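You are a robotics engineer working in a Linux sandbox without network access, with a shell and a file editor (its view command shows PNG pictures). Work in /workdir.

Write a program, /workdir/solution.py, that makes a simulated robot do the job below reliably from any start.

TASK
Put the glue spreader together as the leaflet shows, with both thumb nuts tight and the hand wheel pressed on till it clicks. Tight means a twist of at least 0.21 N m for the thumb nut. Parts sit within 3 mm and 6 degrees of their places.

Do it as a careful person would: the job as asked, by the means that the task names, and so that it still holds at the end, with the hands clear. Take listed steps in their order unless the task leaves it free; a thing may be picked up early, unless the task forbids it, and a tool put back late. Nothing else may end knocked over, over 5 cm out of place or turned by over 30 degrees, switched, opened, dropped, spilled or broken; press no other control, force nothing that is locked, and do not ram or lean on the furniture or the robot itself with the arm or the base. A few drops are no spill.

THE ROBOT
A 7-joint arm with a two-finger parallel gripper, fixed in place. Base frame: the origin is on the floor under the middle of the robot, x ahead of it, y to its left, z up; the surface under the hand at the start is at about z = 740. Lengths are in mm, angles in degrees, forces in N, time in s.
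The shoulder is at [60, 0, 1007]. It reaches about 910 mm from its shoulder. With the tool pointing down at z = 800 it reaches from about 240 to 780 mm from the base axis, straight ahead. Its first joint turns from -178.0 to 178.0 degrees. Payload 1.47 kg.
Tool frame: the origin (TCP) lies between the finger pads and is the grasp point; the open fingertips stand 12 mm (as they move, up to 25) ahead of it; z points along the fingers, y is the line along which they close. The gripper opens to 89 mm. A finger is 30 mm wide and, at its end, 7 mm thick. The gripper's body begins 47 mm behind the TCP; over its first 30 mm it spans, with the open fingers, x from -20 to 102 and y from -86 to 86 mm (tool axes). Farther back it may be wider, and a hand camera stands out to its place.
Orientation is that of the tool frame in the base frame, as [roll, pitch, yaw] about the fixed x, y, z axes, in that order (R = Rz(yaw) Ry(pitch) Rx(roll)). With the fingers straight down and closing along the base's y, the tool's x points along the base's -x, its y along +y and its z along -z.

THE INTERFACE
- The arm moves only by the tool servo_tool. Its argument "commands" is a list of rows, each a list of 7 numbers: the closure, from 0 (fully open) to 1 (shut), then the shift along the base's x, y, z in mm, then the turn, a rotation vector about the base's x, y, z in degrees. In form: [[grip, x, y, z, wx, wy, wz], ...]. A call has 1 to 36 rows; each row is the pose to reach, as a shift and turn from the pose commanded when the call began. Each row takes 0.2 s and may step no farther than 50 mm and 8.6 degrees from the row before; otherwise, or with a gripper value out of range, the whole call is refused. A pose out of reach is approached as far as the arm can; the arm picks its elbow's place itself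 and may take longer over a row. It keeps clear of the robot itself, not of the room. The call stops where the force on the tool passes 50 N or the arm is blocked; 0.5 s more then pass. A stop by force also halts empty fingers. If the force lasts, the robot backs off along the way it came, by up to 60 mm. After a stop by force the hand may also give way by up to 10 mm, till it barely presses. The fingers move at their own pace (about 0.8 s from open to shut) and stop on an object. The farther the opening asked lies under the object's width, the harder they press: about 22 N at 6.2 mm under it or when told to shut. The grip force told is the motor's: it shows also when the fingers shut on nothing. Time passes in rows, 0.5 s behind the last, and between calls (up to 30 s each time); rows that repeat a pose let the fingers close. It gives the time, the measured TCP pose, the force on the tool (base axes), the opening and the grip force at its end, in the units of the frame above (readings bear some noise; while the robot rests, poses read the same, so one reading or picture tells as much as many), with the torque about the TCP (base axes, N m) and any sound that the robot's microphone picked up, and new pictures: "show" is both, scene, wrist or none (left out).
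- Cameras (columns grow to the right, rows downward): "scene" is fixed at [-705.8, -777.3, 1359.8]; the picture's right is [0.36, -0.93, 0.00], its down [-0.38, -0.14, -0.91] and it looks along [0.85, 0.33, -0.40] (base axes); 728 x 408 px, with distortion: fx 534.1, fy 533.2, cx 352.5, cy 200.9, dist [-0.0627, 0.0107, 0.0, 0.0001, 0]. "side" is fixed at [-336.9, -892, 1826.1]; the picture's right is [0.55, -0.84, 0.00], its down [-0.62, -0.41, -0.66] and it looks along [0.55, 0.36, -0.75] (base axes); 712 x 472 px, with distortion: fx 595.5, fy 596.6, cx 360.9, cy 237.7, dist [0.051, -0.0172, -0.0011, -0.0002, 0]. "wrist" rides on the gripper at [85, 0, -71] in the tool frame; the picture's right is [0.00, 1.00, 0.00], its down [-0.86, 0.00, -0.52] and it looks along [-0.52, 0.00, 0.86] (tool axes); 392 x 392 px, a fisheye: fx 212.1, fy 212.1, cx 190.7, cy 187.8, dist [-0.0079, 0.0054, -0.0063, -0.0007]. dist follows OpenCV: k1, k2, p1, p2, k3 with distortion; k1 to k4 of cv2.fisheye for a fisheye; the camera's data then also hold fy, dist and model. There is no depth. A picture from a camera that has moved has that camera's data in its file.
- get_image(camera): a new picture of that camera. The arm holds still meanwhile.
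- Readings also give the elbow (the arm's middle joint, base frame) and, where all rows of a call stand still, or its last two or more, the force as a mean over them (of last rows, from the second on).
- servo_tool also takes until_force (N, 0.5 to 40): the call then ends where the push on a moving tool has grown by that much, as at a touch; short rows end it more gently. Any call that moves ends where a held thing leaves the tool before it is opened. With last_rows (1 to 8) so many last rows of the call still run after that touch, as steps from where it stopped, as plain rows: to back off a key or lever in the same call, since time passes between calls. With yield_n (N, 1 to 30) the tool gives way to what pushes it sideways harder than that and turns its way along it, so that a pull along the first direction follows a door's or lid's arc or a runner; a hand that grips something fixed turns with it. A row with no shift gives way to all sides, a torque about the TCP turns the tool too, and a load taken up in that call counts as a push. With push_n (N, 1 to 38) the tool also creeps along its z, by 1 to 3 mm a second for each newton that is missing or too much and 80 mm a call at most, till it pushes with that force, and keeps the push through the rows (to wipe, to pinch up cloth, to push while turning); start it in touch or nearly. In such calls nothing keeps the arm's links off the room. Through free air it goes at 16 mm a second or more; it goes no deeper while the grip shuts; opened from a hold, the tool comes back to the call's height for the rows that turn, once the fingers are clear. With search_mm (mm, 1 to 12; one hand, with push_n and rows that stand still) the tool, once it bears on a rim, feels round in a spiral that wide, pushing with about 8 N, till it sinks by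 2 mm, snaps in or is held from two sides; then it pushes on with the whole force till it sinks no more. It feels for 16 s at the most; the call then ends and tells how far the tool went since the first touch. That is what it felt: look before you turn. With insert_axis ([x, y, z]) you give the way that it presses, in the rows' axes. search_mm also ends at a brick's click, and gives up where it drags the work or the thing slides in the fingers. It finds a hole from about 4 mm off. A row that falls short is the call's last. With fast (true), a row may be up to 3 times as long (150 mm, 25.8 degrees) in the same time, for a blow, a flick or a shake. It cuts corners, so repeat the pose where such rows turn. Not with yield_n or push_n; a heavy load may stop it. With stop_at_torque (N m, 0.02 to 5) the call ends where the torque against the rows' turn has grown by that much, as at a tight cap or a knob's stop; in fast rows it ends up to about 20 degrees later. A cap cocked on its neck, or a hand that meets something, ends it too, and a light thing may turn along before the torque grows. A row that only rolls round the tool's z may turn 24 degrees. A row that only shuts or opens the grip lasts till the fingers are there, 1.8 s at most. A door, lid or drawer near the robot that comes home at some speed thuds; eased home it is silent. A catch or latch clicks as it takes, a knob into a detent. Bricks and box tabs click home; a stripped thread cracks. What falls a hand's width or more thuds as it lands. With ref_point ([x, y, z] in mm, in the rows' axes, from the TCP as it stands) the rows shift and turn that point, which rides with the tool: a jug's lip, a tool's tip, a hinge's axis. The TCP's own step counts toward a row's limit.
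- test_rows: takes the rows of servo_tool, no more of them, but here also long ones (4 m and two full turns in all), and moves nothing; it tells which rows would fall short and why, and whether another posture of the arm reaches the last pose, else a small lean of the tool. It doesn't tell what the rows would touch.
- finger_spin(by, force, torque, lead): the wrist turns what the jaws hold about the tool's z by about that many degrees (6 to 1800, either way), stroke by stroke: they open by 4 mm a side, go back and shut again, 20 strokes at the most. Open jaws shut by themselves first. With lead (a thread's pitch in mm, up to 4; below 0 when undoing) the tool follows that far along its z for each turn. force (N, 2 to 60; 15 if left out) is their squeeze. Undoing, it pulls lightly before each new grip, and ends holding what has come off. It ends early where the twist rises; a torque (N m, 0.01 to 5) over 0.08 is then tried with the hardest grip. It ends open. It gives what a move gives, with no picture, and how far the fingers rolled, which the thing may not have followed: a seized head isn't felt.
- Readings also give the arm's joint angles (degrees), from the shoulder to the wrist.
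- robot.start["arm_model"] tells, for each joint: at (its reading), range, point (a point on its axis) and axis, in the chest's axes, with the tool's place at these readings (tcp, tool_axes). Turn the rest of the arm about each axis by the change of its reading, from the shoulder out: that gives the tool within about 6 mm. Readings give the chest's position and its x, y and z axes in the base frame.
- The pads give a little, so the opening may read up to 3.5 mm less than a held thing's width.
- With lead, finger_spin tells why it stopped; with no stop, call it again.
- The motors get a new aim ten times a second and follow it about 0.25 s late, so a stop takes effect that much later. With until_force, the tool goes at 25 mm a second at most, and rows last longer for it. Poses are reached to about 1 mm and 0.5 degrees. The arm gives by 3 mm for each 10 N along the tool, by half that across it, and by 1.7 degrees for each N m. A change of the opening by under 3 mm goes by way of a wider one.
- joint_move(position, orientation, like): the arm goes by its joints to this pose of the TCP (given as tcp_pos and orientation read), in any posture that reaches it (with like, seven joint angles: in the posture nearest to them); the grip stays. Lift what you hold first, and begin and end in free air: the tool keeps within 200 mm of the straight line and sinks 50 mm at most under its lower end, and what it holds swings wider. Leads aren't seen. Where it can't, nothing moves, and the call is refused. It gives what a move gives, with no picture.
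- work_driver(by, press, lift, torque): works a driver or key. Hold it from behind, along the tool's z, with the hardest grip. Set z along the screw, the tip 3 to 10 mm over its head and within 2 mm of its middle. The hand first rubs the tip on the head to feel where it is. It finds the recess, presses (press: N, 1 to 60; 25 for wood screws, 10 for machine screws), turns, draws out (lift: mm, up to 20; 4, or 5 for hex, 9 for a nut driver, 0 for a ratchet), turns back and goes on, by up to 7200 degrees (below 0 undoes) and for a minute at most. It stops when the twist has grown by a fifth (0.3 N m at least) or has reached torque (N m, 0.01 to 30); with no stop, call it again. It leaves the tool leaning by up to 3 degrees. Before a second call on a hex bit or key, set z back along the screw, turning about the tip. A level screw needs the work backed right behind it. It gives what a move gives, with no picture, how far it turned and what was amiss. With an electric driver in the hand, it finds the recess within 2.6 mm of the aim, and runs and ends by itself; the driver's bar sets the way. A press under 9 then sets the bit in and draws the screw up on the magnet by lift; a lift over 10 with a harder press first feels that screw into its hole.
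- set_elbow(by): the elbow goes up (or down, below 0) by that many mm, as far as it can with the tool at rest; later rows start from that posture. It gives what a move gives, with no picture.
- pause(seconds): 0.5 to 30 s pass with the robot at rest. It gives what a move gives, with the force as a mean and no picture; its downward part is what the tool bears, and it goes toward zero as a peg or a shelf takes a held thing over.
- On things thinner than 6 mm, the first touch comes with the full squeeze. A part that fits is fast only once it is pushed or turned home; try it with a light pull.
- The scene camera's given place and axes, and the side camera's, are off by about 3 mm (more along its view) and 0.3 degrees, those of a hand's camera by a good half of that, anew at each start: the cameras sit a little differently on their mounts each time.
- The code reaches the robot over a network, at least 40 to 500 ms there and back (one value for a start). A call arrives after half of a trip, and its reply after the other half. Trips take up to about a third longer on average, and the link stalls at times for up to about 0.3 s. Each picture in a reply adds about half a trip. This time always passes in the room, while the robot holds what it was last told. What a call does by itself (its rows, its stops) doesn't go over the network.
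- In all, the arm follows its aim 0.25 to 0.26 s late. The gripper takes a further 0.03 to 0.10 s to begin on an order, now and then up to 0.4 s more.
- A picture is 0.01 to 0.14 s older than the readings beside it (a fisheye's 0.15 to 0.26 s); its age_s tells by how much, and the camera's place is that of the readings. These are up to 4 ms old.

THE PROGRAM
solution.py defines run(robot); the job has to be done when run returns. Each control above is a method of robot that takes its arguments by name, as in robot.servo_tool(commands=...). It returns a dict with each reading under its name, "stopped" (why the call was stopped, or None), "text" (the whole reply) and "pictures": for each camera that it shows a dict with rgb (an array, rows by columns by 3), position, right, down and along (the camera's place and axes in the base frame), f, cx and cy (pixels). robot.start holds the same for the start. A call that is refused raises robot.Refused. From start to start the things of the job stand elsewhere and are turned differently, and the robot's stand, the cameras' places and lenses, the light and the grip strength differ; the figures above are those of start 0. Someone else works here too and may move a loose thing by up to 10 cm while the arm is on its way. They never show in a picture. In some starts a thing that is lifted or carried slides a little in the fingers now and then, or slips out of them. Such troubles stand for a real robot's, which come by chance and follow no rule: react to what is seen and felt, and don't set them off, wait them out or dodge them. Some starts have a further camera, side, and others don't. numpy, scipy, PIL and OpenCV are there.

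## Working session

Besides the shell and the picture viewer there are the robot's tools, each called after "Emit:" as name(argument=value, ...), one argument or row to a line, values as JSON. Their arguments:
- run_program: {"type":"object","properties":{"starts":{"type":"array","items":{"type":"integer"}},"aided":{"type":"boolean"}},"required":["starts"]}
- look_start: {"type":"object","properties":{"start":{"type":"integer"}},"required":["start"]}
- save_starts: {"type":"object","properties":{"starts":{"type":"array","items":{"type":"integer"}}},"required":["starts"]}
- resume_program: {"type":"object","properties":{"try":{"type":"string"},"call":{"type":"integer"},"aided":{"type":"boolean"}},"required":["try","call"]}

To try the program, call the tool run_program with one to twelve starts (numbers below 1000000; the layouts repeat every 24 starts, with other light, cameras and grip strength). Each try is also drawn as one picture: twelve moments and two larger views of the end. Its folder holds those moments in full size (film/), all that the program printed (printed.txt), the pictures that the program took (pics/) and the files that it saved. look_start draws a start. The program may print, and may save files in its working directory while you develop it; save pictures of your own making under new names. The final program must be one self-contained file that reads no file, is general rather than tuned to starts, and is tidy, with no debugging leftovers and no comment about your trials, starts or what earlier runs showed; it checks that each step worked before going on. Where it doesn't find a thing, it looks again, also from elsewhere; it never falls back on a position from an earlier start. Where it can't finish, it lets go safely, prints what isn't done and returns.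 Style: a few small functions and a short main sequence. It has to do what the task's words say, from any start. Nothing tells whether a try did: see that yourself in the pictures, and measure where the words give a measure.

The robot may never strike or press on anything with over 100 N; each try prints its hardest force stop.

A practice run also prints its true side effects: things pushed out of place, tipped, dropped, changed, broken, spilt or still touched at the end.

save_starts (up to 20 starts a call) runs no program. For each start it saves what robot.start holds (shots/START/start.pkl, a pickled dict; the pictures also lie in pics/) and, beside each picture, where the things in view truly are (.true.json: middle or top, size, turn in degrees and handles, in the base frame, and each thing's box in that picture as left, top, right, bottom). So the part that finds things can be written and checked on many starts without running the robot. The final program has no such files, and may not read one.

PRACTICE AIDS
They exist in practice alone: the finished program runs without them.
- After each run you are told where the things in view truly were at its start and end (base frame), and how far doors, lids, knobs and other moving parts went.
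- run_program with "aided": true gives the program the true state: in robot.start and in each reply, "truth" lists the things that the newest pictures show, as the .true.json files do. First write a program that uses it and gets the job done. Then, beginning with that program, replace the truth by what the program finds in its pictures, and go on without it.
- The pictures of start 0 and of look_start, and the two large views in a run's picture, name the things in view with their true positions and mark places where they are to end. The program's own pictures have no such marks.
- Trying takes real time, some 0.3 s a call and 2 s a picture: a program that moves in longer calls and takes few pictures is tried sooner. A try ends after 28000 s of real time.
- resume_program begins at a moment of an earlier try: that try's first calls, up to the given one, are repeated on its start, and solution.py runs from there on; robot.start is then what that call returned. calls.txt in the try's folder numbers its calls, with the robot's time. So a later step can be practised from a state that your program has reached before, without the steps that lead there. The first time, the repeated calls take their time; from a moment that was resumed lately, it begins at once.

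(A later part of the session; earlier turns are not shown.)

```bash
cd /workdir && cat src/50_arm.py src/60_cell.py src/70_plan.py
```

```text
# ---------------------------------------------------------------- the arm

SHOULDER = np.array([60.0, 0.0, 1007.0])
HAND_DOWN = np.diag([1.0, -1.0, -1.0])  # fingers down, camera on the far side
FLANGE, WRIST = 247, 76  # the wrist lies this far behind the TCP, and this far off the tool's axis
FULL_OPENING = 89.0
OUT_OF_REACH = "out of reach"


class Trouble(Exception):
    """A step did not go as planned."""


def to_polar(T):
    """A tool pose as seen from the shoulder: azimuth, radius, height, two leans and roll."""
    offset = T[:3, 3] - SHOULDER
    azimuth = bearing_of(offset)
    R = rot(-Z * azimuth) @ T[:3, :3] @ HAND_DOWN
    lean = unit(np.cross(Z, R[:, 2])) * angle_between(Z, R[:, 2])
    return np.array([azimuth, norm(offset[:2]), T[2, 3], lean[0], -lean[1], bearing_of(rot(-lean) @ R[:, 0])])


def from_polar(azimuth, radius, height, lean_left=0, lean_out=0, roll=0):
    position = SHOULDER * (1, 1, 0) + radius * heading(azimuth) + Z * height
    return pose(position, rot(Z * azimuth) @ rot((lean_left, -lean_out, 0)) @ rot(Z * roll) @ HAND_DOWN)


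def wrist_of(T):
    """Where the wrist is when the arm is stretched, for one tool pose or many."""
    flange, along = T[..., :3, 3] - FLANGE * T[..., :3, 2], T[..., :3, 2]
    inward = SHOULDER - flange
    return flange + WRIST * unit(inward - along * (inward * along).sum(-1, keepdims=True))


def spare_reach(T):
    """How much farther the arm could stretch at this tool pose."""
    return 648 - norm(wrist_of(T) - SHOULDER)


def pulled_in(T, radius=np.inf):
    """A tool pose moved toward the shoulder till it is within this radius and within reach."""
    outward = (T[:3, 3] - SHOULDER) * (1, 1, 0)
    T = shifted(T, -unit(outward) * max(0, norm(outward) - radius))
    for _ in range(5):
        T = shifted(T, -unit(outward) * max(0, 8 - spare_reach(T)))
    return T


def between(a, b, share):
    turn = rot_vector(b[:3, :3] @ a[:3, :3].T)
    return turned(shifted(a, share * (b[:3, 3] - a[:3, 3])), share * turn)


class Arm:
    def __init__(self, robot):
        self.robot, self.closure = robot, 0.0
        self.note(robot.start)

    def note(self, reply, aim=None):
        """Take in the readings; the measured pose scatters round the commanded one, which rows count from."""
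        self.reply, self.width, self.joints = reply, reply["width"], np.array(reply["joint angles"])
        self.stopped = reply["stopped"] or OUT_OF_REACH * (OUT_OF_REACH in reply["text"])
        self.pose = pose(reply["tcp_pos"], Rotation.from_euler("xyz", reply["orientation"], True).as_matrix())
        if aim is not None and "on the row's line" in self.stopped:
            way = (aim - self.aim)[:3, 3]
            self.aim = between(self.aim, aim, np.clip((self.pose - self.aim)[:3, 3] @ way / (way @ way + 1e-9), 0, 1))
        else:
            self.aim = self.pose if aim is None or self.stopped else between(aim, self.pose, 0.15)
        return self.stopped

    def follow(self, poses, **options):
        """Run through the poses; returns why the arm stopped early, if it did."""
        for first in range(0, len(poses), 36):
            chunk = poses[first:first + 36]
            rows = [[self.closure, *(T - self.aim)[:3, 3], *rot_vector(T[:3, :3] @ self.aim[:3, :3].T)] for T in chunk]
            self.note(self.robot.servo_tool(commands=np.array(rows).tolist(), **options), chunk[-1])
            if self.stopped:
                break
        return self.stopped

    def along(self, poses, step, **options):
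        """Follow a path, easing in and out, in rows of at most `step` mm."""
        path = [self.aim, *poses]
        legs = [max(norm((b - a)[:3, 3]) / step, norm(rot_vector(b[:3, :3] @ a[:3, :3].T)) / 7.5, 1e-6)
                for a, b in zip(path, path[1:])]
        pace = np.r_[0.3, 0.6, np.ones(int(sum(legs))), 0.6, 0.3] if sum(legs) > 1 else np.ones(1)
        marks = np.interp(np.cumsum(pace[:-1]) / pace.sum() * sum(legs), np.cumsum([0, *legs]), range(len(path)))
        return self.follow([between(path[int(m)], path[int(m) + 1], m % 1) for m in marks] + path[-1:], **options)

    def swing(self, target, step, raised):
        """Move on an arc round the shoulder, each pose raised as needed, without winding the wrist past its stop."""
        start, end = to_polar(self.aim), to_polar(target)
        if abs(start[5]) > 120 and start[5] * self.joints[6] > 0:
            start[5] -= 360 * np.sign(start[5])
        if abs(end[5]) > 174 and end[5] * start[5] < 0:
            end[5] -= 360 * np.sign(end[5])
        return self.along([raised(from_polar(*polar)) for polar in np.linspace(start, end, 25)[1:]], step)

    def force_at(self, target):
        """The mean force on the tool once it rests at a pose close by."""
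        self.follow([target] * 5)
        return np.array(self.reply.get("mean force", self.reply["contact_force"]))

    def set_opening(self, opening):
        self.closure = float(np.clip(1 - opening / FULL_OPENING, 0, 1))
        self.follow([self.aim])

    def unwind(self, target):
        """Go by the joints into the plain posture with the elbow up, if there is a way."""
        azimuth, angles = float(to_polar(target)[0]), Rotation.from_matrix(target[:3, :3]).as_euler("xyz", True)
        for first_joint in (azimuth, azimuth / 2):
            with contextlib.suppress(self.robot.Refused):
                return self.note(self.robot.joint_move(position=target[:3, 3].tolist(), orientation=angles.tolist(),
                                                       like=[first_joint, -20, 0, 130, 0, 50, 0]), target)
        return None


# ---------------------------------------------------------------- the work place

CLEAR = BENCH + STUD_TOP + 28  # height at which hand and load pass over everything but the leaflet
NEAR = 630  # radius within which they pass the leaflet
NO_LOAD = np.zeros((0, 3))


class Thing:
    def __init__(self, name, T):
        self.name, self.shape, self.pose, self.fitted = name, PARTS[name].shape, T, False

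    @property
    def middle(self):
        return apply(self.pose, self.shape.middle)


def above(T, load=NO_LOAD, clear=CLEAR):
    """A tool pose raised till the hand and its load (corners in tool axes) are clear of the frame."""
    lowest = apply(T, np.r_[hand_shape(21).corners, load])[:, 2].min()
    return pulled_in(shifted(T, Z * max(0, clear - lowest)))


def at_rest(azimuth):
    return from_polar(azimuth, 430, 1030, 0, 22)


def backed_off(T):
    return pulled_in(T @ pose(-45 * Z))


class Cell:
    """The arm, and what is known of the things round it."""

    def __init__(self, robot):
        self.arm, self.things, self.mount = Arm(robot), [], np.eye(4)
        self.shunned = []  # tool poses in which a grasp has failed
        self.frame = self.held = self.grip = self.bench_tint = self.bench = self.bare = None

    def named(self, name):
        return [thing for thing in self.things if thing.name == name]

    def lacks(self, name):
        return len(self.named(name)) < PARTS[name].count

    def steps_left(self):
        return STEPS[sum(thing.fitted for thing in self.things):]

    def others(self, *but):
        return [thing for thing in self.things if thing not in but]

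    def covers(self, but=None):
        return [(thing.shape, thing.pose) for thing in self.others(but)]

    def on_bench(self, point, margin=0):
        return cv2.pointPolygonTest(self.bench, tuple(map(float, point[:2])), True) > margin

    def check(self, stopped=None):
        """Make sure that a move ran through, and that the part is still in the fingers."""
        if self.held and (self.arm.width < self.grip.width / 2 or "left the tool" in self.arm.stopped):
            thing, self.held = self.held, None
            self.things.remove(thing)
            raise Trouble(f"the {thing.name} slipped out of the fingers")
        if stopped:
            raise Trouble(f"the arm was stopped: {stopped}")

    def touch(self, target, step=5, force=8):
        """Move till the target or a touch; tells whether it ended early."""
        stopped = self.arm.along([target], step, until_force=force)
        self.check()
        return bool(stopped)

    def creep(self, target, force=8):
        if self.touch(target, force=force):
            raise Trouble("the hand is held up on its way")

    def raised(self, T, clear=CLEAR):
        return above(T, apply(inv(self.grip.tool), self.held.shape.corners) if self.held else NO_LOAD, clear)

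    def glide(self, *poses):
        for T in poses:
            if not np.allclose(T[:3], self.arm.pose[:3], atol=(0.03, 0.03, 0.03, 3)):
                self.check(self.arm.along([T], self.pace))

    @property
    def pace(self):
        return 20 if self.held else 40

    def unwind(self, target):
        """Bring the arm into its plain posture, in free air and facing the target."""
        stopped = self.arm.along([pulled_in(self.raised(self.arm.pose, CLEAR + 75), 500)], self.pace)
        self.check(stopped != OUT_OF_REACH and stopped)
        self.check(self.arm.unwind(self.raised(at_rest(to_polar(target)[0]), CLEAR + 75)))

    def travel(self, target):
        """Rise, swing over everything and stop above the target."""
        start, end = self.raised(self.arm.pose), self.raised(target)
        self.glide(start, pulled_in(start, NEAR))
        swing = functools.partial(self.arm.swing, pulled_in(end, NEAR), self.pace, self.raised)
        stopped = swing()
        if stopped == OUT_OF_REACH or not stopped and abs(self.arm.joints[[2, 4]]).max() > (145 if self.held else 90):
            self.unwind(end)
            stopped = swing()
        self.check(stopped)
        self.glide(end)

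    def look(self):
        view = View(self.arm.robot.get_image(camera="wrist")["pictures"]["wrist"], self.arm.pose, self.arm.width)
        view.eye = view.told @ self.mount
        if self.held:
            self.held.pose = self.arm.pose @ inv(self.grip.tool)
        return view

    def look_from(self, T):
        self.travel(T)
        return self.look()

    def mask(self, view, name, *but):
        """The patches of this part's colour, leaving out what the hand and known things hide."""
        shown, hidden = view.coloured(PARTS[name].colour, self.bench_tint), ~view.open
        for thing in self.others(*but):
            if not (thing.name == "rack" and name in IN_RACK):
                alike = thing.name in ("leaflet", "rack") or PARTS[name].colour in ("pale", "dark", PARTS[thing.name].colour)
                hidden = hidden | view.outline(thing.shape, thing.pose) & (alike | ~shown)
        closed = cv2.morphologyEx(np.uint8(shown), cv2.MORPH_CLOSE, np.ones((15, 15) if name == "leaflet" else (3, 3)))
        _, patches, stats, centres = cv2.connectedComponentsWithStats(closed & ~hidden)
        return Mask(np.where(hidden, -1, patches), stats[:, cv2.CC_STAT_AREA], centres)

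    def refit(self, thing, views):
        """Fit a known thing anew; returns how well the pictures show it, and its pose."""
        T, match = fit(views, thing.shape, thing.pose, self.covers(thing), reaches=(7, 4, 3, 2, 1.5))
        return match * agreement(views, [self.mask(view, thing.name, thing) for view in views], thing.shape, T), T


# ---------------------------------------------------------------- planning

# pose: where a part lies; way: its way out of there; room: how much wider the fingers open; lean: the most the tool may
Station = namedtuple("Station", "pose way room cost lean shunned", defaults=[62, ()])
ROOM_TO_GRIP, ROOM_TO_RELEASE = 12, 8


def strain(T, most_lean=62):
    """How awkward tool poses are for the arm."""
    outward, along = (T[..., :3, 3] - SHOULDER)[..., :2], T[..., :2, 2]
    lean, roll = np.degrees(np.arccos(np.clip([-T[..., 2, 2], (unit(outward) * unit(T[..., :2, 0])).sum(-1)], -1, 1)))
    spare, flange, camera = spare_reach(T), norm(outward - FLANGE * along), norm(outward + 111 * T[..., :2, 0] - 80 * along)
    bent_back = np.maximum(0, lean * (unit(outward) * unit(along)).sum(-1) + 20 - flange / 10)
    possible = (spare > 8) & (lean < most_lean) & (norm(outward) > 200) & (flange > 200) & (camera > 135)
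    return np.where(possible, (lean / 20) ** 2 + (roll / 130) ** 4 + (bent_back / 10) ** 2 + 8 / np.maximum(spare, 8), np.inf)


def trail(*poses):
    """Poses along straight moves without a turn."""
    return np.concatenate([np.linspace(a, b, 2 + int(norm((b - a)[:3, 3]) / 14)) for a, b in zip(poses, poses[1:])])


def blocked(shape, poses, things, margin):
    poses = np.reshape(poses, (-1, 4, 4))
    return ((shape.corners @ poses[:, 2, :3].T + poses[:, 2, 3]).min() < BENCH + min(margin, 1.5)
            or any(collide(shape, poses, t.shape, t.pose, 18 if t.name == "leaflet" else margin) for t in things))


def forearm_blocked(T, things):
    points = np.r_[apply(T, ring(-FLANGE * Z, WRIST, corners=8)), np.linspace(wrist_of(T), SHOULDER, 20)[:10]]
    return points[:, 2].min() < BENCH + 65 or any(t.shape.touches(apply(inv(t.pose), points), 65) for t in things)


def hand_gets_to(T, opening, thing, others):
    """Whether the open hand can come down to this pose round a thing."""
    hand = hand_shape(round(opening))
    if blocked(hand, T, others, 2) or blocked(hand, T, [thing], 1) or forearm_blocked(T, others):
        return False
    back = backed_off(T)
    high = above(back)
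    return not (blocked(hand, trail(T, back), [thing], 1) or blocked(hand, trail(T, back, high, pulled_in(high, NEAR)), others, 2))


def is_free(station, name, grip, others):
    """Whether the hand can come to a station empty and leave it with the part, or the other way round."""
    thing, T, hand = Thing(name, station.pose), station.pose @ grip.tool, hand_shape(round(grip.width))
    out = shifted(T, station.way)
    if (any(np.allclose(T[:3], bad[:3], atol=(0.2, 0.2, 0.2, 10)) for bad in station.shunned) or spare_reach(out) < 6
            or blocked(hand, T, others, 1.5) or not hand_gets_to(T, grip.width + station.room, thing, others)):
        return False
    high = above(out, apply(inv(grip.tool), thing.shape.corners))
    onward = out, high, pulled_in(high, NEAR)
    return not (blocked(hand, trail(T, *onward), others, 1.5) or blocked(thing.shape, trail(*onward) @ inv(grip.tool), others, -1))


def plan(name, grips, others, *sides):
    """The easiest grip that is free at one station of each side, followed by these stations; or None."""
    if not all(sides):
        return None
    tools = np.array([grip.tool for grip in grips])
    costs = [np.array([station.cost + strain(station.pose @ tools, station.lean) for station in side]) for side in sides]
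    totals = np.array([grip.cost for grip in grips]) + sum(cost.min(0) for cost in costs)
    free = functools.cache(lambda s, k, g: is_free(sides[s][k], name, grips[g], others))
    while totals.min() < np.inf:
        g = totals.argmin()
        chosen = [cost[:, g].argmin() for cost in costs]
        bad = next((s for s, k in enumerate(chosen) if not free(s, k, g)), None)
        if bad is None:
            return grips[g], *(side[k] for side, k in zip(sides, chosen))
        costs[bad][chosen[bad], g] = np.inf
        totals[g] = grips[g].cost + sum(cost[:, g].min() for cost in costs)
    return None


def firm_grips(name):
    return [grip for grip in PARTS[name].grips if grip.cost < LOOSE_GRIP]


def on_peg(thing):
    return thing.name == "hand wheel" and thing.middle[2] > BENCH + 40 and abs(thing.pose[2, 0]) < 0.2


def pick_ups(thing, shunned=()):
    way = 27 * thing.pose[:3, 0] if on_peg(thing) else 25 * Z
    return [Station(thing.pose @ twin, way, ROOM_TO_GRIP, 0, shunned=shunned) for twin in PARTS[thing.name].twins]


def seats(frame, step):
    """The stations in which a step may leave its part."""
    turns = SPINS if step.name == "hand wheel" else PARTS[step.name].twins
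    return [Station(frame @ pose(step.seat + Z * drop) @ turn, frame[:3, :3] @ (step.entry - Z * drop), ROOM_TO_RELEASE, drop / 10, 34)
            for drop in step.drops for turn in turns]


def free_spots(cell, thing, reserved=()):
    """Three roomy places on the bench within easy reach."""
    room = cell.bare.copy()
    for other in [*cell.others(thing), *reserved]:
        local = apply(inv(other.pose), GRID) - other.shape.middle
        room = np.minimum(room, norm(np.maximum(abs(local) - other.shape.half, 0)))
    merit = np.minimum(room - thing.shape.radius, 90) - abs(norm((GRID - SHOULDER)[..., :2]) - 470) / 4
    merit = np.where(room > thing.shape.radius + 10, merit - norm(GRID - thing.middle) / 20, -np.inf)
    for _ in range(3):
        if merit.max() > -np.inf:
            spot = GRID[np.unravel_index(merit.argmax(), merit.shape)]
            merit[norm(GRID - spot) < 80] = -np.inf
            yield spot * (1, 1, 0)


def parking(cell, thing, reserved=()):
    """Stations on the bench; the more upright the part, the better."""
    return [Station(shifted(T, spot), 25 * Z, ROOM_TO_RELEASE, rank + norm(turn) / 4)
            for rank, spot in enumerate(free_spots(cell, thing, reserved))
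            for turn in PARTS[thing.name].rests for T in resting(thing.name, turn, range(0, 360, 45))]
```

```bash
cd /workdir && cat src/75_survey.py src/80_hand.py src/90_job.py
```

```text
# ---------------------------------------------------------------- finding the things

GRID = np.dstack([*np.mgrid[-300:1200:10, -1200:1200:10], np.full((150, 240), BENCH)])
# viewpoints: azimuth from the frame's, radius, outward lean
SURVEY = [(-26, 430, 15), (-26, 560, 35), (4, 560, 35), (4, 430, 15), (34, 430, 15), (34, 560, 35)]
ELSEWHERE = [(60, 520, 25), (48, 400, 0), (19, 620, 5), (-11, 620, 5), (-40, 400, 0), (-55, 520, 25)]
LOOSE = [name for name in PARTS if name not in ("leaflet", "rack", "frame")]
LEVELS = (0, 15, 50, 85, 130)  # heights at which a part may lie, on the bench or on other things
ANYHOW, IN_PLACE = np.full(6, 30.0), np.full(6, 1.5)


def map_bench(cell, views):
    """Learn the bench's colour, its outline, and how much bare room there is round each point."""
    tints = np.concatenate([view.tint[view.open] for view in views])
    cell.bench_tint = np.median(tints[(tints[:, 0] > 0.2) & (abs(tints[:, 1] + 0.95) < 0.55)], 0)
    votes = sum(cv2.remap(np.float32(view.open * (view.coloured("wood", cell.bench_tint) - 0.5)),
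                          np.float32(view.project(GRID)), None, cv2.INTER_NEAREST) for view in views)
    wood = cv2.medianBlur(np.uint8(votes > 0), 5)
    patches, _ = cv2.findContours(cv2.erode(wood, np.ones((5, 5))), cv2.RETR_EXTERNAL, cv2.CHAIN_APPROX_SIMPLE)
    columns, rows = cv2.convexHull(max(patches, key=cv2.contourArea))[:, 0].T
    cell.bench, cell.bare = np.float32(GRID[rows, columns, :2]), 10 * cv2.distanceTransform(wood, cv2.DIST_L2, 3)


def candidates(cell, name, views, rests, least, under=()):
    """Poses in which the views may show a part, the best first, as long as no known thing is there."""
    shape, reach = PARTS[name].shape, 200 if name == "leaflet" else 0
    allowed = lambda p: cell.on_bench(p, -reach) and 150 < norm((p - SHOULDER)[:2]) < 950 + reach
    given = []
    for score, T in search(views, [cell.mask(view, name, *under) for view in views], shape, rests, cell.covers(), allowed):
        middle = apply(T, shape.middle)
        taken = any(collide(shape, T, t.shape, t.pose, -4) or norm(middle - t.middle) < 12 for t in cell.things)
        if score > least and not taken and cell.on_bench(T[:3, 3]) and all(norm(middle - p) > shape.radius for p in given):
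            given.append(middle)
            yield T


def find(cell, name, views, rests, least=0.15):
    if cell.lacks(name):
        for T in candidates(cell, name, views, rests, least):
            if cell.lacks(name):
                cell.things.append(Thing(name, T))


def spot_frame(cell):
    """Turn till a large green patch lies ahead; returns its azimuth."""
    start, views = to_polar(cell.arm.pose)[0], []
    ahead = list(np.clip(start + np.array([0, -35, 35, -70, 70]), -100, 100))
    while ahead and len(views) < 8:
        azimuth = ahead.pop(0)
        views.append(cell.look_from(at_rest(azimuth)))
        map_bench(cell, views)
        spots = [p for p in blobs(views[-1], cell.mask(views[-1], "frame"), BENCH + 50, 5000) if cell.on_bench(p, -30)]
        if spots:
            ahead.insert(0, bearing_of(spots[0] - SHOULDER))
            if abs(ahead[0] - azimuth) < 15:
                return ahead[0]
    raise Trouble("the frame is not to be seen")


def locate_frame(cell, views):
    """Measure the frame from close by, and with it the camera's seat on the hand; returns the close views."""
    frame = cell.frame or Thing("frame", pose())
    masks = [cell.mask(view, "frame", frame) for view in views]
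    found = search(views, masks, frame.shape, resting("frame", 0 * X, range(0, 360, 12)), [], cell.on_bench)
    if not found:
        raise Trouble("the frame is not to be seen")
    T = found[0][1]
    close = [cell.look_from(from_polar(*to_polar(T)[:2], CLEAR + 25, 0, 0, roll)) for roll in (130, 45, -45, -130)]
    starts = [T @ way @ pose(x * X) for way in (pose(), pose(-38 * Y, 180 * Z)) for x in (0, 8, -8)]
    move_frame(cell, frame, best_of(fit(close, frame.shape, start, reaches=(9, 6, 4, 2)) for start in starts)[0])
    T, cell.mount = fit_mount(views + close, frame.shape, frame.pose, [(t.shape, t.pose) for t in cell.things if t.fitted])
    move_frame(cell, frame, T)
    cell.frame, cell.things = frame, [frame, *cell.others(frame)]
    return close


def move_frame(cell, frame, T):
    for thing in cell.things:
        if thing.fitted:
            thing.pose = T @ inv(frame.pose) @ thing.pose
    frame.pose = T


def find_rack(cell, views):
    """The red roller gives the rack's place; which way round it stands shows in the other roller."""
    rests = [shifted(T, 15 * Z) for T in resting("rubber roller", 0 * X, range(0, 180, 12))]
    for rubber in itertools.islice(candidates(cell, "rubber roller", views, rests, 0.15), 1):
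        masks = [cell.mask(view, "grooved roller") for view in views]
        racks = [rubber @ twin @ inv(IN_RACK["rubber roller"]) for twin in HALF_TURNS]
        rack = max(racks, key=lambda T: agreement(views, masks, PARTS["grooved roller"].shape, T @ IN_RACK["grooved roller"]))
        cell.things.append(Thing("rack", rack))
        for thing in [Thing(name, rack @ place) for name, place in IN_RACK.items() if cell.lacks(name)]:
            score, thing.pose = cell.refit(thing, views)
            cell.things += [thing] * int(score > 0.1)


def close_views(cell, point):
    """Pictures of a point from four sides, as near as is safe."""
    azimuth, options = bearing_of(point - SHOULDER), []
    for lean, roll, distance in itertools.product(itertools.product((-20, 0, 20), (0, 20, 45)), (0, 70, -70, 140, -140), (90, 140)):
        T = pose(point, from_polar(azimuth, 0, 0, *lean, roll)[:3, :3]) @ pose(-distance * Z)
        if strain(T) < np.inf and not forearm_blocked(T, cell.things):
            options.append((unit(apply(T, (85, 0, -71)) - point), strain(T) + distance / 10, T))
    views, sides = [], []
    while options and len(views) < 4:
        novelty = [min([angle_between(side, other) for other in sides], default=0) - cost for side, cost, _ in options]
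        side, _, T = options.pop(np.argmax(novelty))
        if not blocked(hand_shape(round(cell.arm.width)), trail(T, above(T), pulled_in(above(T), NEAR)), cell.things, 12):
            cell.travel(T)
            cell.creep(T)
            views.append(cell.look())
            sides.append(side)
    return views


def inspect(cell, name, rough, ways, under):
    """Settle from close by in which of several ways a part lies; returns the pose, or None if it is not there."""
    shape, covers = PARTS[name].shape, cell.covers()
    point = apply(rough, shape.middle)
    views = close_views(cell, point)
    masks, found = [cell.mask(view, name, *under) for view in views], []
    for rests in ways:
        for score, T in search(views, masks, shape, rests, covers, lambda p: norm(p - point) < shape.radius + 25)[:1]:
            tilted = climb(views, masks, shape, T, (X, Y, Z), (X, Y, Z))
            tilted, match = fit(views, shape, tilted, covers, ANYHOW, reaches=(7, 5, 3, 2, 1.5))
            found += [(T, score), (tilted, 0.85 * match * agreement(views, masks, shape, tilted))]
    support = [(T, (score - 0.17) * sum(len(view.edges(shape, T, covers, 1.5)[0]) for view in views))
               for T, score in found if score > 0.19]
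    return best_of(support)[0] if support else None


def find_astray(cell, name, views, level):
    """Search for a part that may lie anyhow at about this height."""
    ways = [[shifted(T, level * Z) for T in resting(name, turn, range(0, 360, 12))] for turn in PARTS[name].rests]
    under = cell.named("frame") + cell.named("rack") if level else []
    for rough in itertools.islice(candidates(cell, name, views, sum(ways, []), 0.08 if level else 0.04, under), 3):
        T = inspect(cell, name, rough, ways, under)
        if T is not None:
            cell.things.append(Thing(name, T))
            if on_peg(cell.things[-1]) and level == 15:
                cell.things = cell.others(*cell.named("rack")) + [Thing("rack", T @ inv(IN_RACK[name]))]
        if not cell.lacks(name):
            return


def find_in_frame(cell, step, views):
    """Look for a step's part in its seat and on the way there."""
    shape, frame = PARTS[step.name].shape, cell.frame.pose
    seats = [frame @ pose(step.seat + unit(step.entry) * short) for short in np.arange(0, norm(step.entry), 3)]
    T, match = best_of(fit(views, shape, seat, cell.covers(), IN_PLACE, reaches=(3, 2, 1.5)) for seat in seats)
    if match > 0.38:
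        cell.things.append(Thing(step.name, T))
        cell.things[-1].fitted = norm((T - seats[0])[:3, 3]) < 3 and step.name not in ("thumb nut", "hand wheel")


def take_stock(cell, views, levels):
    """Find what is not known yet: as it was laid out, or else anyhow at these levels."""
    facing = round(to_polar(cell.frame.pose)[0]) - 90
    find(cell, "leaflet", views, resting("leaflet", 0 * X, range(facing - 72, facing + 73, 12)), 0.1)
    if cell.lacks("rack"):
        find_rack(cell, views)
    for name in LOOSE:
        if not levels and name not in IN_RACK:
            find(cell, name, views, resting(name, 0 * X, (0, 18) if name == "thumb nut" else range(0, 180, 12)))
        for level in levels:
            if cell.lacks(name):
                find_astray(cell, name, views, level)


def survey(cell):
    """Look the bench over: measure the frame, forget what has gone from its place, and find it."""
    first = cell.frame is None
    azimuth = spot_frame(cell) if first else to_polar(cell.frame.pose)[0]
    usual, further = ([from_polar(azimuth + side, radius, 1020, 0, lean) for side, radius, lean in points]
                      for points in (SURVEY, ELSEWHERE))
    views = [cell.look_from(T) for T in usual]
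    map_bench(cell, views)
    close = locate_frame(cell, views)
    for thing in [t for t in cell.things if t.name in LOOSE and not t.fitted]:
        score, thing.pose = cell.refit(thing, views)
        if score < 0.13:
            cell.things.remove(thing)
    take_stock(cell, *((views, ()) if first else (views + close, LEVELS[:1])))
    for step in cell.steps_left()[:1]:
        if cell.lacks(step.name) and not first:
            find_in_frame(cell, step, close)
    if any(map(cell.lacks, PARTS)):
        take_stock(cell, views + close + [cell.look_from(T) for T in further if cell.on_bench(T[:3, 3], 110)], LEVELS)


# ---------------------------------------------------------------- handling

SLIDING = np.array([0.1, 0.5, 3, 0.05, 0.1, 0.05])  # how far a fit may move a held part: level, across the pads, up


def in_sight(view, thing):
    pixels = view.project(apply(thing.pose, thing.shape.corners))
    return np.mean(norm(pixels - view.centre) < 0.85 * view.focal[0]) > 0.7


def measure(cell, thing):
    """Make sure that a loose thing is where it was, and note its exact pose."""
    view = cell.look()
    if in_sight(view, thing):
        score, T = cell.refit(thing, [view])
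        if score < 0.12:
            raise Trouble(f"the {thing.name} is not where it was")
        thing.pose = T


def measure_held(cell):
    """Note how far the part has slid down in the fingers; returns the view."""
    view, thing, tool = cell.look(), cell.held, cell.arm.pose
    across = tool[:3, 1]
    level = unit(np.cross(across, Z))
    axes = np.c_[level, across, np.cross(level, across)]
    fits = [fit([view], thing.shape, shifted(thing.pose, -slide * axes[:, 2]), (), SLIDING, axes, (4, 2, 1.5)) for slide in (0, 4, 8, 12)]
    T, match = best_of([(fits[0][0], fits[0][1] + 0.03), *fits[1:]])
    if match < 0.2:
        raise Trouble(f"the {thing.name} has shifted in the fingers")
    thing.pose = shifted(T, across * (across @ (thing.pose - T)[:3, 3]))
    cell.grip = cell.grip._replace(tool=inv(thing.pose) @ tool)
    return view


def grasp(cell, thing, grip, twin):
    """Come down on a thing, looking twice on the way, and close the fingers."""
    arm, tool, cell.grip = cell.arm, twin @ grip.tool, grip
    cell.travel(backed_off(thing.pose @ tool))
    measure(cell, thing)
    arm.set_opening(grip.width + ROOM_TO_GRIP)
    cell.creep(backed_off(thing.pose @ tool))
    if thing is not cell.frame:
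        measure(cell, thing)
    if not cell.touch(thing.pose @ tool):
        arm.set_opening(0)
    if arm.closure < 1 or not -4.5 < arm.width - grip.width < 3:
        cell.shunned.append(thing.pose @ tool)
        cell.things.remove(thing)
        raise Trouble(f"the fingers did not get hold of the {thing.name}")


def pick(cell, thing, grip, station):
    twin = inv(thing.pose) @ station.pose
    grasp(cell, thing, grip, twin)
    miss = apply(inv(thing.pose @ twin @ grip.tool), cell.arm.pose[:3, 3])
    cell.held, cell.grip = thing, grip._replace(tool=grip.tool @ pose(miss * (X + Z)))
    cell.creep(shifted(cell.arm.aim, station.way), 20)


def let_go(cell):
    arm = cell.arm
    if cell.held:
        cell.held.pose, cell.held = arm.pose @ inv(cell.grip.tool), None
    arm.set_opening(max(arm.width, cell.grip.width + ROOM_TO_RELEASE if cell.grip else 0))


def release(cell):
    let_go(cell)
    cell.creep(backed_off(cell.arm.pose))


def set_down(cell, station=None):
    """Lower the held part onto the bench till it touches, and let go."""
    thing = cell.held
    if not station:
        _, station = plan(thing.name, [cell.grip], cell.others(thing), parking(cell, thing)) or (None, None)
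    if station:
        target = station.pose @ cell.grip.tool
    else:
        target = from_polar(*to_polar(pose(next(free_spots(cell, thing), thing.middle)))[:2], BENCH + 25)
    cell.travel(target)
    if not cell.touch(shifted(target, 15 * Z), force=5):
        cell.touch(shifted(target, -3 * Z), 1.3, 3)
    release(cell)
    if station and norm((thing.pose - station.pose)[:3, 3]) < 12:
        thing.pose = station.pose


def feel_in(cell, seat, slack, taps):
    """Push the held part toward its seat; where it catches, go the way it is pushed, or else try round about."""
    arm, outward, target = cell.arm, unit(seat.way), seat.pose @ cell.grip.tool
    across, idle = np.linalg.svd([outward])[2][1:], arm.force_at(arm.aim)
    left, least, tap, drift = norm(seat.way), np.inf, 0, np.zeros(2)
    offset = drift
    while tap < taps:
        beside = shifted(target, offset @ across)
        cell.check(arm.along([shifted(beside, outward * min(norm(seat.way), left + 2.5))], 25))
        cell.touch(beside, 1.3, 5)
        left = outward @ (arm.pose - target)[:3, 3]
        if left < slack:
            return True
        push = across @ (arm.force_at(shifted(arm.aim, -1.5 * outward)) - idle)
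        tap, least, drift = (0, left, offset) if left < least - 3 else (tap + 1, least, drift)
        if norm(push) > 1.2:
            offset = drift = np.clip(offset + unit(push) * min(0.4 + 0.15 * norm(push), 1), -3, 3)
        else:
            offset = drift + 0.5 * np.sqrt(tap) * heading(137.5 * tap)[:2]
    cell.creep(shifted(arm.aim, seat.way - outward * left), 20)
    return False


def get_clear(cell):
    """End whatever the hand was doing: it ends empty, high up and in the plain posture."""
    arm = cell.arm
    if cell.held and not cell.touch(cell.raised(arm.pose), force=20):
        set_down(cell)
    let_go(cell)
    if above(arm.pose)[2, 3] > arm.pose[2, 3] + 10:
        cell.touch(backed_off(arm.pose), force=12)
        cell.touch(above(arm.pose), force=12)
    cell.glide(above(arm.pose), pulled_in(above(arm.pose), NEAR))
    cell.unwind(arm.pose)
    arm.set_opening(FULL_OPENING)


# ---------------------------------------------------------------- the job

ATTEMPTS = 6
DRAW_LAG = 8  # how far the frame stays behind the hand that draws it


def over_stud(frame, step):
    """The tool pose that turns a nut which has just been put on."""
    return from_polar(*to_polar(frame @ pose(step.seat))[:2], BENCH + step.seat[2] + 38)


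def seats_are_free(cell, frame):
    """Whether the hand could do the steps that are left with the frame at this pose."""
    others, steps = cell.named("leaflet") + cell.named("rack") + [Thing("frame", frame)], cell.steps_left()
    fitted = [Thing(step.name, frame @ pose(step.seat)) for step in STEPS]
    return (all(strain(over_stud(frame, step)) < np.inf for step in steps if step.name == "thumb nut")
            and all(plan(STEPS[i].name, firm_grips(STEPS[i].name), others + fitted[:i], seats(frame, STEPS[i]))
                    for i in reversed(range(len(STEPS) - len(steps), len(STEPS)))))


def plan_draw(cell):
    """The shortest move of the frame along its length that brings all seats within reach."""
    frame = cell.frame
    for shift in sorted(range(-200, 201, 20), key=abs):
        goal = frame.pose @ pose(shift * X)
        in_the_way = [t for t in cell.others(frame) if shift and not t.fitted
                      and blocked(frame.shape, pose(2 * Z) @ trail(frame.pose, goal), [t], 8)]
        if (all(t.name in LOOSE for t in in_the_way) and all(cell.on_bench(p) for p in apply(goal, frame.shape.corners[:4]))
                and all(seats_are_free(cell, goal @ pose(s * (10 if shift else 3) * X)) for s in SIDES)):
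            return shift, in_the_way
    return 0, []


def draw_frame(cell, shift):
    """Take the frame by its leading post and slide it over the bench."""
    frame, way = cell.frame, shift * cell.frame.pose[:3, 0]
    leading = [grip for grip in PARTS["frame"].grips if grip.tool[0, 3] * shift > 0]
    for grip in sorted(leading, key=lambda g: g.cost + strain(frame.pose @ g.tool)):
        ends = [Thing("frame", T) for T in (frame.pose, shifted(frame.pose, way))]
        if all(strain(end.pose @ grip.tool) < np.inf
               and hand_gets_to(end.pose @ grip.tool, grip.width + ROOM_TO_GRIP, end, cell.others(frame)) for end in ends):
            grasp(cell, frame, grip, pose())
            cell.check(cell.arm.along([shifted(cell.arm.pose, way)], 4))
            cell.check(cell.arm.along([cell.arm.pose], 4))
            move_frame(cell, frame, ends[1].pose)
            return release(cell)
    raise Trouble("there is no way to take hold of the frame")


def make_room(cell):
    """Where the frame stands too far off or too near, clear its way and draw it."""
    for _ in range(3):
        shift, in_the_way = plan_draw(cell)
        if not shift:
            return
        reserved = [Thing("frame", cell.frame.pose @ pose(share * shift * X)) for share in (0.5, 1)]
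        for thing in in_the_way:
            park(cell, thing, reserved)
        draw_frame(cell, shift + DRAW_LAG * np.sign(shift))
        survey(cell)


def park(cell, thing, reserved=()):
    """Move a part to a handy spot, turning it upright as far as one grip can."""
    found = plan(thing.name, PARTS[thing.name].grips, cell.others(thing), pick_ups(thing, cell.shunned), parking(cell, thing, reserved))
    if not found:
        cell.shunned = []
        cell.things.remove(thing)
        raise Trouble(f"there is no way to take hold of the {thing.name}")
    pick(cell, thing, *found[:2])
    set_down(cell, found[2])


def fetch(cell, step):
    """Take up the part for a step in a grip that suits its seat, by way of the bench if need be."""
    for _ in range(5):
        loose = [thing for thing in cell.named(step.name) if not thing.fitted]
        if not loose:
            raise Trouble(f"the {step.name} is not to be seen")
        thing = min(loose, key=lambda t: norm(t.middle - SHOULDER))
        found = plan(step.name, firm_grips(step.name), cell.others(thing), pick_ups(thing, cell.shunned), seats(cell.frame.pose, step))
        if found:
            pick(cell, thing, *found[:2])
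            return found[2]
        park(cell, thing)
    raise Trouble(f"there is no good grip for the {step.name}")


def check_frame(cell, view):
    frame = cell.frame
    T, match = best_of(fit([view], frame.shape, frame.pose @ pose(x * X), cell.covers(frame), reaches=(7, 4, 2)) for x in (0, 10, -10))
    if in_sight(view, frame) and (match < 0.25 or norm((T - frame.pose)[:3, 3]) > 4.5):
        raise Trouble("the frame is not where it was")


def insert(cell, step, seat):
    """Bring the held part over its seat, check how it is held, and feel it in."""
    hover = shifted(seat.pose, seat.way)
    for taps in (5, 12, 20):
        cell.travel(hover @ cell.grip.tool)
        check_frame(cell, measure_held(cell))
        if not cell.touch(hover @ cell.grip.tool, force=6) and feel_in(cell, seat, step.slack, taps):
            return
    raise Trouble(f"the {step.name} does not go in")


def tighten(cell, step):
    """Spin the nut down its stud till the twist is there."""
    arm, target = cell.arm, over_stud(cell.frame.pose, step)
    arm.set_opening(42)
    cell.travel(target)
    cell.creep(target)
    for _ in range(6):
        stopped = arm.note(arm.robot.finger_spin(by=1080, force=15, torque=0.3, lead=1.25))
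        if stopped:
            break
    arm.closure = 1 - arm.width / FULL_OPENING
    cell.creep(backed_off(arm.pose))
    if "rose to the torque" not in stopped:
        raise Trouble(f"the thumb nut did not get tight: {stopped}")


def press_on(cell, seat):
    """Push the wheel along the shaft, a little at a time, till it clicks."""
    arm, inward = cell.arm, -unit(seat.way)
    target = arm.aim
    for _ in range(20):
        if "snap" in arm.reply["text"]:
            return
        if -inward @ arm.reply["contact_force"] > 28:
            break
        target = shifted(target, 1.2 * inward)
        cell.check(arm.follow([target]))
    cell.creep(shifted(arm.pose, seat.way), 20)
    raise Trouble("the hand wheel did not click")


def check_seat(cell, thing):
    T, match = fit([cell.look()], thing.shape, thing.pose, cell.covers(), IN_PLACE, reaches=(3, 2, 1.5))
    if match < 0.3 or norm((T - thing.pose)[:3, 3]) > 3:
        raise Trouble(f"the {thing.name} is not to be seen in its seat")


def put_in(cell, step):
    seat = fetch(cell, step)
    thing = cell.held
    insert(cell, step, seat)
    if step.name == "hand wheel":
        press_on(cell, seat)
        thing.fitted = True
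    release(cell)
    thing.pose = shifted(seat.pose, seat.way - cell.frame.pose[:3, :3] @ step.entry)
    return thing


def do_step(cell, step):
    """Fit one part. It counts as fitted once it has clicked, or is seen in its seat."""
    seat = cell.frame.pose @ pose(step.seat)
    on_stud = [nut for nut in cell.named("thumb nut") if step.name == nut.name and norm((nut.pose - seat)[:2, 3]) < 3]
    thing = on_stud[0] if on_stud else put_in(cell, step)
    if not thing.fitted:
        cell.things.remove(thing)
        if step.name == "thumb nut":
            tighten(cell, step)
            thing.pose = seat
        check_seat(cell, thing)
        thing.fitted = True
        cell.things.append(thing)


def run(robot):
    cell, setbacks = Cell(robot), 0
    while setbacks < ATTEMPTS + 2:
        try:
            get_clear(cell)
            if setbacks >= ATTEMPTS or not cell.steps_left():
                break
            survey(cell)
            make_room(cell)
            for step in cell.steps_left():
                do_step(cell, step)
                setbacks = 0
        except (Trouble, robot.Refused) as trouble:
            print(f"Setback: {trouble}.")
            setbacks += 1
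    left = ", ".join(step.name for step in cell.steps_left())
    print(f"Not done: {left}." if left else "The glue spreader is put together.")
```

```bash
cd /workdir && ps aux | grep collect | head; cat dev/lib.py; cat dev/collect.py; cat dev/hook.py; cat dev/lay.py; cat dev/sum.py; cat dev/sub.py; cat dev/truth.py; ls runs/022*/states.pkl runs/019*/states.pkl
```

```text
agent     6720  0.0  0.0   4320  2668 ?        S    23:46   0:00 grep collect
import sys,glob,pickle,os,time
sys.path.insert(0,'/workdir/dev')
exec(compile(''.join(open(f).read() for f in sorted(glob.glob('/workdir/src/*.py'))),'all','exec'))
from mont import mont
import tr
np.set_printoptions(suppress=True,precision=2,linewidth=170)
def surveys():
    for d in sorted(glob.glob('/workdir/runs/01[01]_start*'),key=lambda d:int(d.split('start')[1])):
        s=int(d.split('start')[1]); st,sh=pickle.load(open(d+'/survey.pkl','rb')); yield s,st,sh
def overlay(view,items,k=2,covers=()):
    im=cv2.resize((view.light**(1/2.2)*255).astype(np.uint8),None,fx=k,fy=k,interpolation=cv2.INTER_CUBIC)
    for shape,T in items:
        pts=view.edges(shape,T,[c for c in list(items)+list(covers) if c[1] is not T],1.5)[0]
        for p in (view.project(pts)+.5)*k-.5: cv2.circle(im,tuple(int(round(x*8)) for x in p),4,(255,0,255),-1,cv2.LINE_AA,3)
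    return im
from replay import load
def tape_views(tape,mount=np.eye(4)):
    out={}
    for i,(n,k,r) in enumerate(tape):
        if n!='get_image': last=r; continue
        out[i]=(r['pictures']['wrist'],pose(last['tcp_pos'],Rotation.from_euler('xyz',last['orientation'],True).as_matrix()),last['width'])
    def get(i):
        v=View(*out[i]); v.eye=v.told@mount; return v
    return list(out),get
def true_frame(tape,i):
    t=[t for n,k,r in tape[:i+1] for t in r.get('truth') or [] if 'frame' in t['name']][-1]
    F=pose(turn=Z*t['yaw']); return shifted(F,(np.array(t['centre'])-apply(F,(0,-19,79)))*(1,1,0)+740*Z)
class Dummy: pass
def cell_of(b,tape):
    r=Dummy(); r.start=tape[0][2]; c=Cell(r); c.mount=b['mount']; c.bench_tint=b['tint']; c.bench=b['bench']
    for n,T,f,h in b['things']:
        t=Thing(n,T); t.fitted=f; c.things.append(t)
        if h: c.held=t
    c.frame=c.named('frame')[0]; c.grip=Grip(*b['grip']) if b['grip'] else None
    return c
def states(run,kind): return [s for s in pickle.load(open(f'/workdir/runs/{run}/states.pkl','rb')) if s['kind']==kind]
"""replay a run with its own solution.py, and keep every measure_held / check_seat / inspect situation"""
import sys,pickle; sys.path.insert(0,'/workdir/dev')
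from replay import load,Replay,End
for name in sys.argv[1:]:
    G={'_LOGNAME':'/dev/null','_TAPENAME':'/dev/null'}
    exec(compile(open(f'/workdir/runs/{name}/solution.py').read(),'sol','exec'),G)
    rp=Replay(load(name)); out=[]
    def state(cell): return dict(i=rp.i,mount=cell.mount.copy(),tint=cell.bench_tint,things=[(t.name,t.pose.copy(),t.fitted,t is cell.held) for t in cell.things],grip=tuple(cell.grip) if cell.grip else None,tool=cell.arm.pose.copy(),bench=cell.bench)
    def wrap(fn):
        g=G[fn]
        def f(cell,*a):
            rec=dict(kind=fn,before=state(cell),args=[x.name if hasattr(x,'name') else x for x in a if isinstance(x,(str,G['np'].ndarray)) or hasattr(x,'name')]); out.append(rec)
            try: return g(cell,*a)
            finally: rec['after']=state(cell)
        G[fn]=f
    for fn in('measure_held','check_seat','inspect','measure','grasp','feel_in','locate_frame','park'): wrap(fn)
    try: G['run'](rp)
    except End as e: print(e)
    print(name,rp.i,len(rp.tape),len(out),flush=True)
    pickle.dump(out,open(f'/workdir/runs/{name}/states.pkl','wb'))


# ======== development hook (not part of the final program)
import pickle as _pk, time as _tm, traceback as _tb
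np.set_printoptions(suppress=True,precision=2,linewidth=200)
_LOG=open(globals().get('_LOGNAME','log.txt'),'w',buffering=1); _TAPE=[]
def dbg(*a): print(*a,file=_LOG)
def _pack(r):
    r=dict(r); r['pictures']={k:{**p,'rgb':cv2.imencode('.png',p['rgb'])[1]} for k,p in (r.get('pictures') or {}).items()}; return r
class _Rec:
    def __init__(s,r): s.r=r; s.start=r.start; s.Refused=r.Refused; _TAPE.append(('start',{},_pack(r.start)))
    def __getattr__(s,n):
        def f(**k):
            r=getattr(s.r,n)(**k); _TAPE.append((n,k,_pack(r)))
            if n!='get_image':
                o={a:b for a,b in k.items() if a not in('commands','position','orientation','like')}
                extra=[l for l in r['text'].split('\n') if l.split(':')[0] not in('t','tcp_pos','orientation','contact_force','ft_torque','width','grip_force','joint angles','elbow','chest position','chest axes') and not l.startswith('joints allow')]; extra+=[np.round(r['joint angles']).astype(int).tolist()]*(n=='joint_move' or max(abs(r['joint angles'][j]) for j in (2,4))>90); extra=[l if not isinstance(l,str) else l.replace('the force on the tool changed by as much as was asked; the commanded pose now lies on the row\'s line, as far along as the tool got','TOUCH') for l in extra]
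                c=k.get('commands')
                dbg(f"   #{len(_TAPE)-1} t={r['t']:.0f} {n[:5]}",(f"{len(c)}r g{c[-1][0]:.2f} d{np.round(c[-1][1:4],1).tolist()}" if c else ''),o or '','->',r['tcp_pos'],'F',r['contact_force'],'w',r['width'],*extra)
            else: dbg(f"   #{len(_TAPE)-1} picture")
            return r
        return f
_fit=fit
def _who(n=2):
    f=__import__('sys')._getframe(n)
    return f.f_code.co_name
def fit(views,shape,T,*a,**k):
    U,m=_fit(views,shape,T,*a,**k)
    who=_who()
    if who not in('search','measure_held','refit','<genexpr>'):
        D=inv(T)@U; n=[n for n,p in PARTS.items() if p.shape is shape]
        dbg(f'  fit[{who}]',n,'match %.2f'%m,'moved',D[:3,3],rot_vector(D[:3,:3]),'at',U[:3,3],'%.1f'%bearing_of(U[:3,0]))
    elif who=='measure_held': _HELD.append(m)
    return U,m
_HELD=[]
_refit=Cell.refit
def _rf(cell,thing,views):
    sc,U=_refit(cell,thing,views); D=inv(thing.pose)@U
    dbg(f'  refit {thing.name} score {sc:.2f} moved',D[:3,3],'%.1f'%rot_vector(D[:3,:3])[2],'at',U[:3,3]); return sc,U
Cell.refit=_rf
_mh=measure_held
def measure_held(cell):
    old=cell.grip.tool; _HELD.clear()
    try: return _mh(cell)
    finally:
        D=inv(cell.grip.tool)@old; P=inv(cell.grip.tool)[:3,3]-inv(old)[:3,3]
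        dbg('  held',cell.held.name,'match0 %.2f best %.2f(%d)'%(_HELD[0],max(_HELD),np.argmax(_HELD)),'shift',P,'turn',rot_vector(D[:3,:3]))
def _wrap(name,after=None):
    g=globals().get(name)
    if g is None: return
    def f(*a,**k):
        t=_tm.process_time(); dbg('>>',name,*[x.name if isinstance(x,(Thing,Step)) else x for x in a[1:] if isinstance(x,(Thing,Step,str,int,float))])
        try: r=g(*a,**k)
        except Trouble as e:
            if not hasattr(e,'seen'): e.seen=1; dbg('!! TROUBLE',e)
            raise
        if after: after(r,*a)
        if _tm.process_time()-t>8: dbg('<<',name,'%.1fs'%(_tm.process_time()-t))
        return r
    globals()[name]=f
_plan=plan
def plan(name,grips,others,*sides):
    r=_plan(name,grips,others,*sides)
    if _who() not in('<genexpr>','insert'):
        if r: dbg('  plan[%s] tool'%_who(),r[0].tool[:3,3],'z',r[0].tool[:3,2],'w',r[0].width,'c%.1f'%r[0].cost,*[to_polar(s.pose@r[0].tool).round() for s in r[1:]])
        else: dbg('  no plan[%s]'%_who())
    return r
def _stock(r,cell,*a):
    dbg('  mount',cell.mount[:3,3],rot_vector(cell.mount[:3,:3]))
    for t in cell.things: dbg('  ',t.name,'FITTED'*t.fitted,t.middle.round(1),round(bearing_of(t.pose[:3,0]),1),'tilt %.0f'%angle_between(Z,t.pose[:3,2]))
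_wrap('survey',_stock); _wrap('inspect',lambda r,*a: dbg('  inspected nothing') if r is None else dbg('  inspected',r[:3,3],'tilt %.0f'%angle_between(Z,r[:3,2])))
for _n in('do_step','pick','feel_in','release','tighten','press_on','park','get_clear','draw_frame','set_down','insert','find_astray','make_room','find_in_frame'): _wrap(_n)
_run=run
def run(robot):
    try: _run(_Rec(robot))
    except Exception: 
        dbg(_tb.format_exc()); print(_tb.format_exc()[-500:])
    finally: _pk.dump(_TAPE,open(globals().get('_TAPENAME','tape.pkl'),'wb'))
exec(open('/workdir/dev/lib.py').read())
class R: pass
def layout(s):
    r=R(); r.start=pickle.load(open(f'/workdir/shots/{s}/start.pkl','rb')); cell=Cell(r); th=tr.things(s)
    cell.things=[Thing(n,T) for n,T in tr.poses(th)]
    cell.frame=cell.named('frame')[0]
    cell.things.append(Thing('rack',shifted(cell.named('rubber roller')[0].pose,-39*Z)))
    cell.bench=np.float32([(200,-1000),(1000,-1000),(1000,1000),(200,1000)]) if 0 else np.float32([(-300,-1000),(1000,-1000),(1000,1000),(-300,1000)])
    if os.path.exists(f'dev/cell{s}.pkl'):
        c=pickle.load(open(f'dev/cell{s}.pkl','rb')); cell.bench=c[-1]
        cell.things+=[Thing(n,T) for n,T in c[:-1] if n=='leaflet']
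    cell.bare=np.array([[cv2.pointPolygonTest(cell.bench,(float(p[0]),float(p[1])),True) for p in row] for row in GRID])
    return cell
def sim_park(cell,thing,res=()):
    f=plan(thing.name,PARTS[thing.name].grips,cell.others(thing),pick_ups(thing),parking(cell,thing,res))
    if not f: return 'NOPARK'
    r=to_polar(f[1].pose@f[0].tool); thing.pose=f[2].pose; return 'park(%s r%d lean%d c%.0f>r%d t%d)'%(thing.name[:4],r[1],norm(r[3:5]),f[0].cost,to_polar(thing.pose)[1],angle_between(Z,thing.pose[:3,2]))
def sim_step(cell,step,thing=None):
    out=[]; frame=cell.frame
    thing = thing or min((t for t in cell.named(step.name) if not t.fitted), key=lambda t: norm((t.middle - SHOULDER)[:2]))
    for _ in range(5):
        f=plan(step.name,firm_grips(step.name),cell.others(thing),pick_ups(thing),seats(frame.pose,step))
        if f: break
        out.append(sim_park(cell,thing))
        if out[-1]=='NOPARK': break
    if f:
        l=[norm(to_polar(st.pose@f[0].tool)[3:5]) for st in f[1:]]
        if max(l)>25 or f[0].cost>2.5: out.append('%s:%d/%d c%.0f'%(step.name[:4],*l,f[0].cost))
    else: out.append('FAIL '+step.name)
    thing.pose,thing.fitted=frame.pose@pose(step.seat),True
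    return out
if __name__=='__main__' and 'lay' in sys.argv[0]:
  for s in map(int,sys.argv[1:]):
    cell=layout(s); frame=cell.frame; out=[]; t0=time.time()
    posts=[round(to_polar(frame.pose@pose((x,0,0)))[1]) for x in (90,-90)]
    shift,way=plan_draw(cell); t1=time.time()
    if shift:
        res=[Thing("frame", cell.frame.pose @ pose(share * shift * X)) for share in (0.5, 1)]
        out+=['DRAW %d'%shift]+[sim_park(cell,t,res) for t in way]; frame.pose=frame.pose@pose(shift*X)
    for step in STEPS: out+=sim_step(cell,step)
    print(s,'L' if cell.named('leaflet') else '-',posts,*out,'%.0f+%.0fs'%(t1-t0,time.time()-t1),flush=True)
import sys,re,glob
for d in sorted(sum((glob.glob(f'/workdir/runs/{a}*') for a in sys.argv[1:]),[])):
    try: L=open(d+'/log.txt').read().split('\n')
    except FileNotFoundError: print(d,'no log'); continue
    out=[]; taps=0
    for l in L:
        if l.startswith('>> do_step'): out.append('| '+l[11:15])
        elif l.startswith('>> feel_in'): out.append(0)
        elif "'until_force': 5}" in l and out and isinstance(out[-1],int) and 'TOUCH' in l: out[-1]+=1
        elif l.startswith('!! '): out.append('\n    !!'+l[10:70])
        elif re.match('>> (park|set_down|draw_frame|inspect|find_astray)',l): out.append(l[3:].split()[0])
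        elif 'inspected' in l: out.append('t'+l.split()[-1])
        elif 'fit[check_seat' in l:
            m=re.search(r'match (\S+) moved \[(.*?)\]',l); out.append('(%s %.1f)'%(m[1][1:],sum(float(x)**2 for x in m[2].split())**.5))
        elif l.startswith('  held'):
            m=re.search(r'shift \[(.*?)\] turn \[(.*?)\]',l); s=[float(x) for x in m[1].split()]; t=[float(x) for x in m[2].split()]
            if max(map(abs,s))>1 or max(map(abs,t))>1.5: out.append('<x%.1f z%.1f r%.0f>'%(s[0],s[2],t[1]))
        elif 'heard' in l: out.append('*'+l.split('heard: ')[1].split()[0])
        elif 'fingers rolled' in l and 'stopped' in l: out.append('T' if 'rose to' in l else 'NOT-TIGHT')
        elif 'Error' in l: out.append('\n'+l)
    print(d.split('/')[-1],*out)
def sub(p,*pairs):
    p='/workdir/'+p; s=open(p).read()
    for a,b in pairs:
        assert a in s,(p,a); s=s.replace(a,b)
    open(p,'w').write(s)
def redef(p,name,text):
    """replace a top-level function"""
    import re
    p='/workdir/'+p; s=open(p).read()
    m=re.search(r'^def '+name+r'\(.*?(?=^\S|\Z)',s,re.S|re.M); assert m,name
    open(p,'w').write(s[:m.start()]+(text.strip('\n')+'\n\n\n' if text else '')+s[m.end():])
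import sys; sys.path.insert(0,'/workdir/dev')
from replay import load
tape=load(sys.argv[1]); prev={}
for i,(n,k,r) in enumerate(tape):
    for t in r.get('truth') or []:
        if any(a in t['name'] for a in sys.argv[2:]):
            s=(t['name'],t['centre'],t['yaw'],t['tilt'])
            if str(s) not in prev: print(i,*s); prev[str(s)]=1
runs/022_start52/states.pklls: cannot access 'runs/019*/states.pkl': No such file or directory
```

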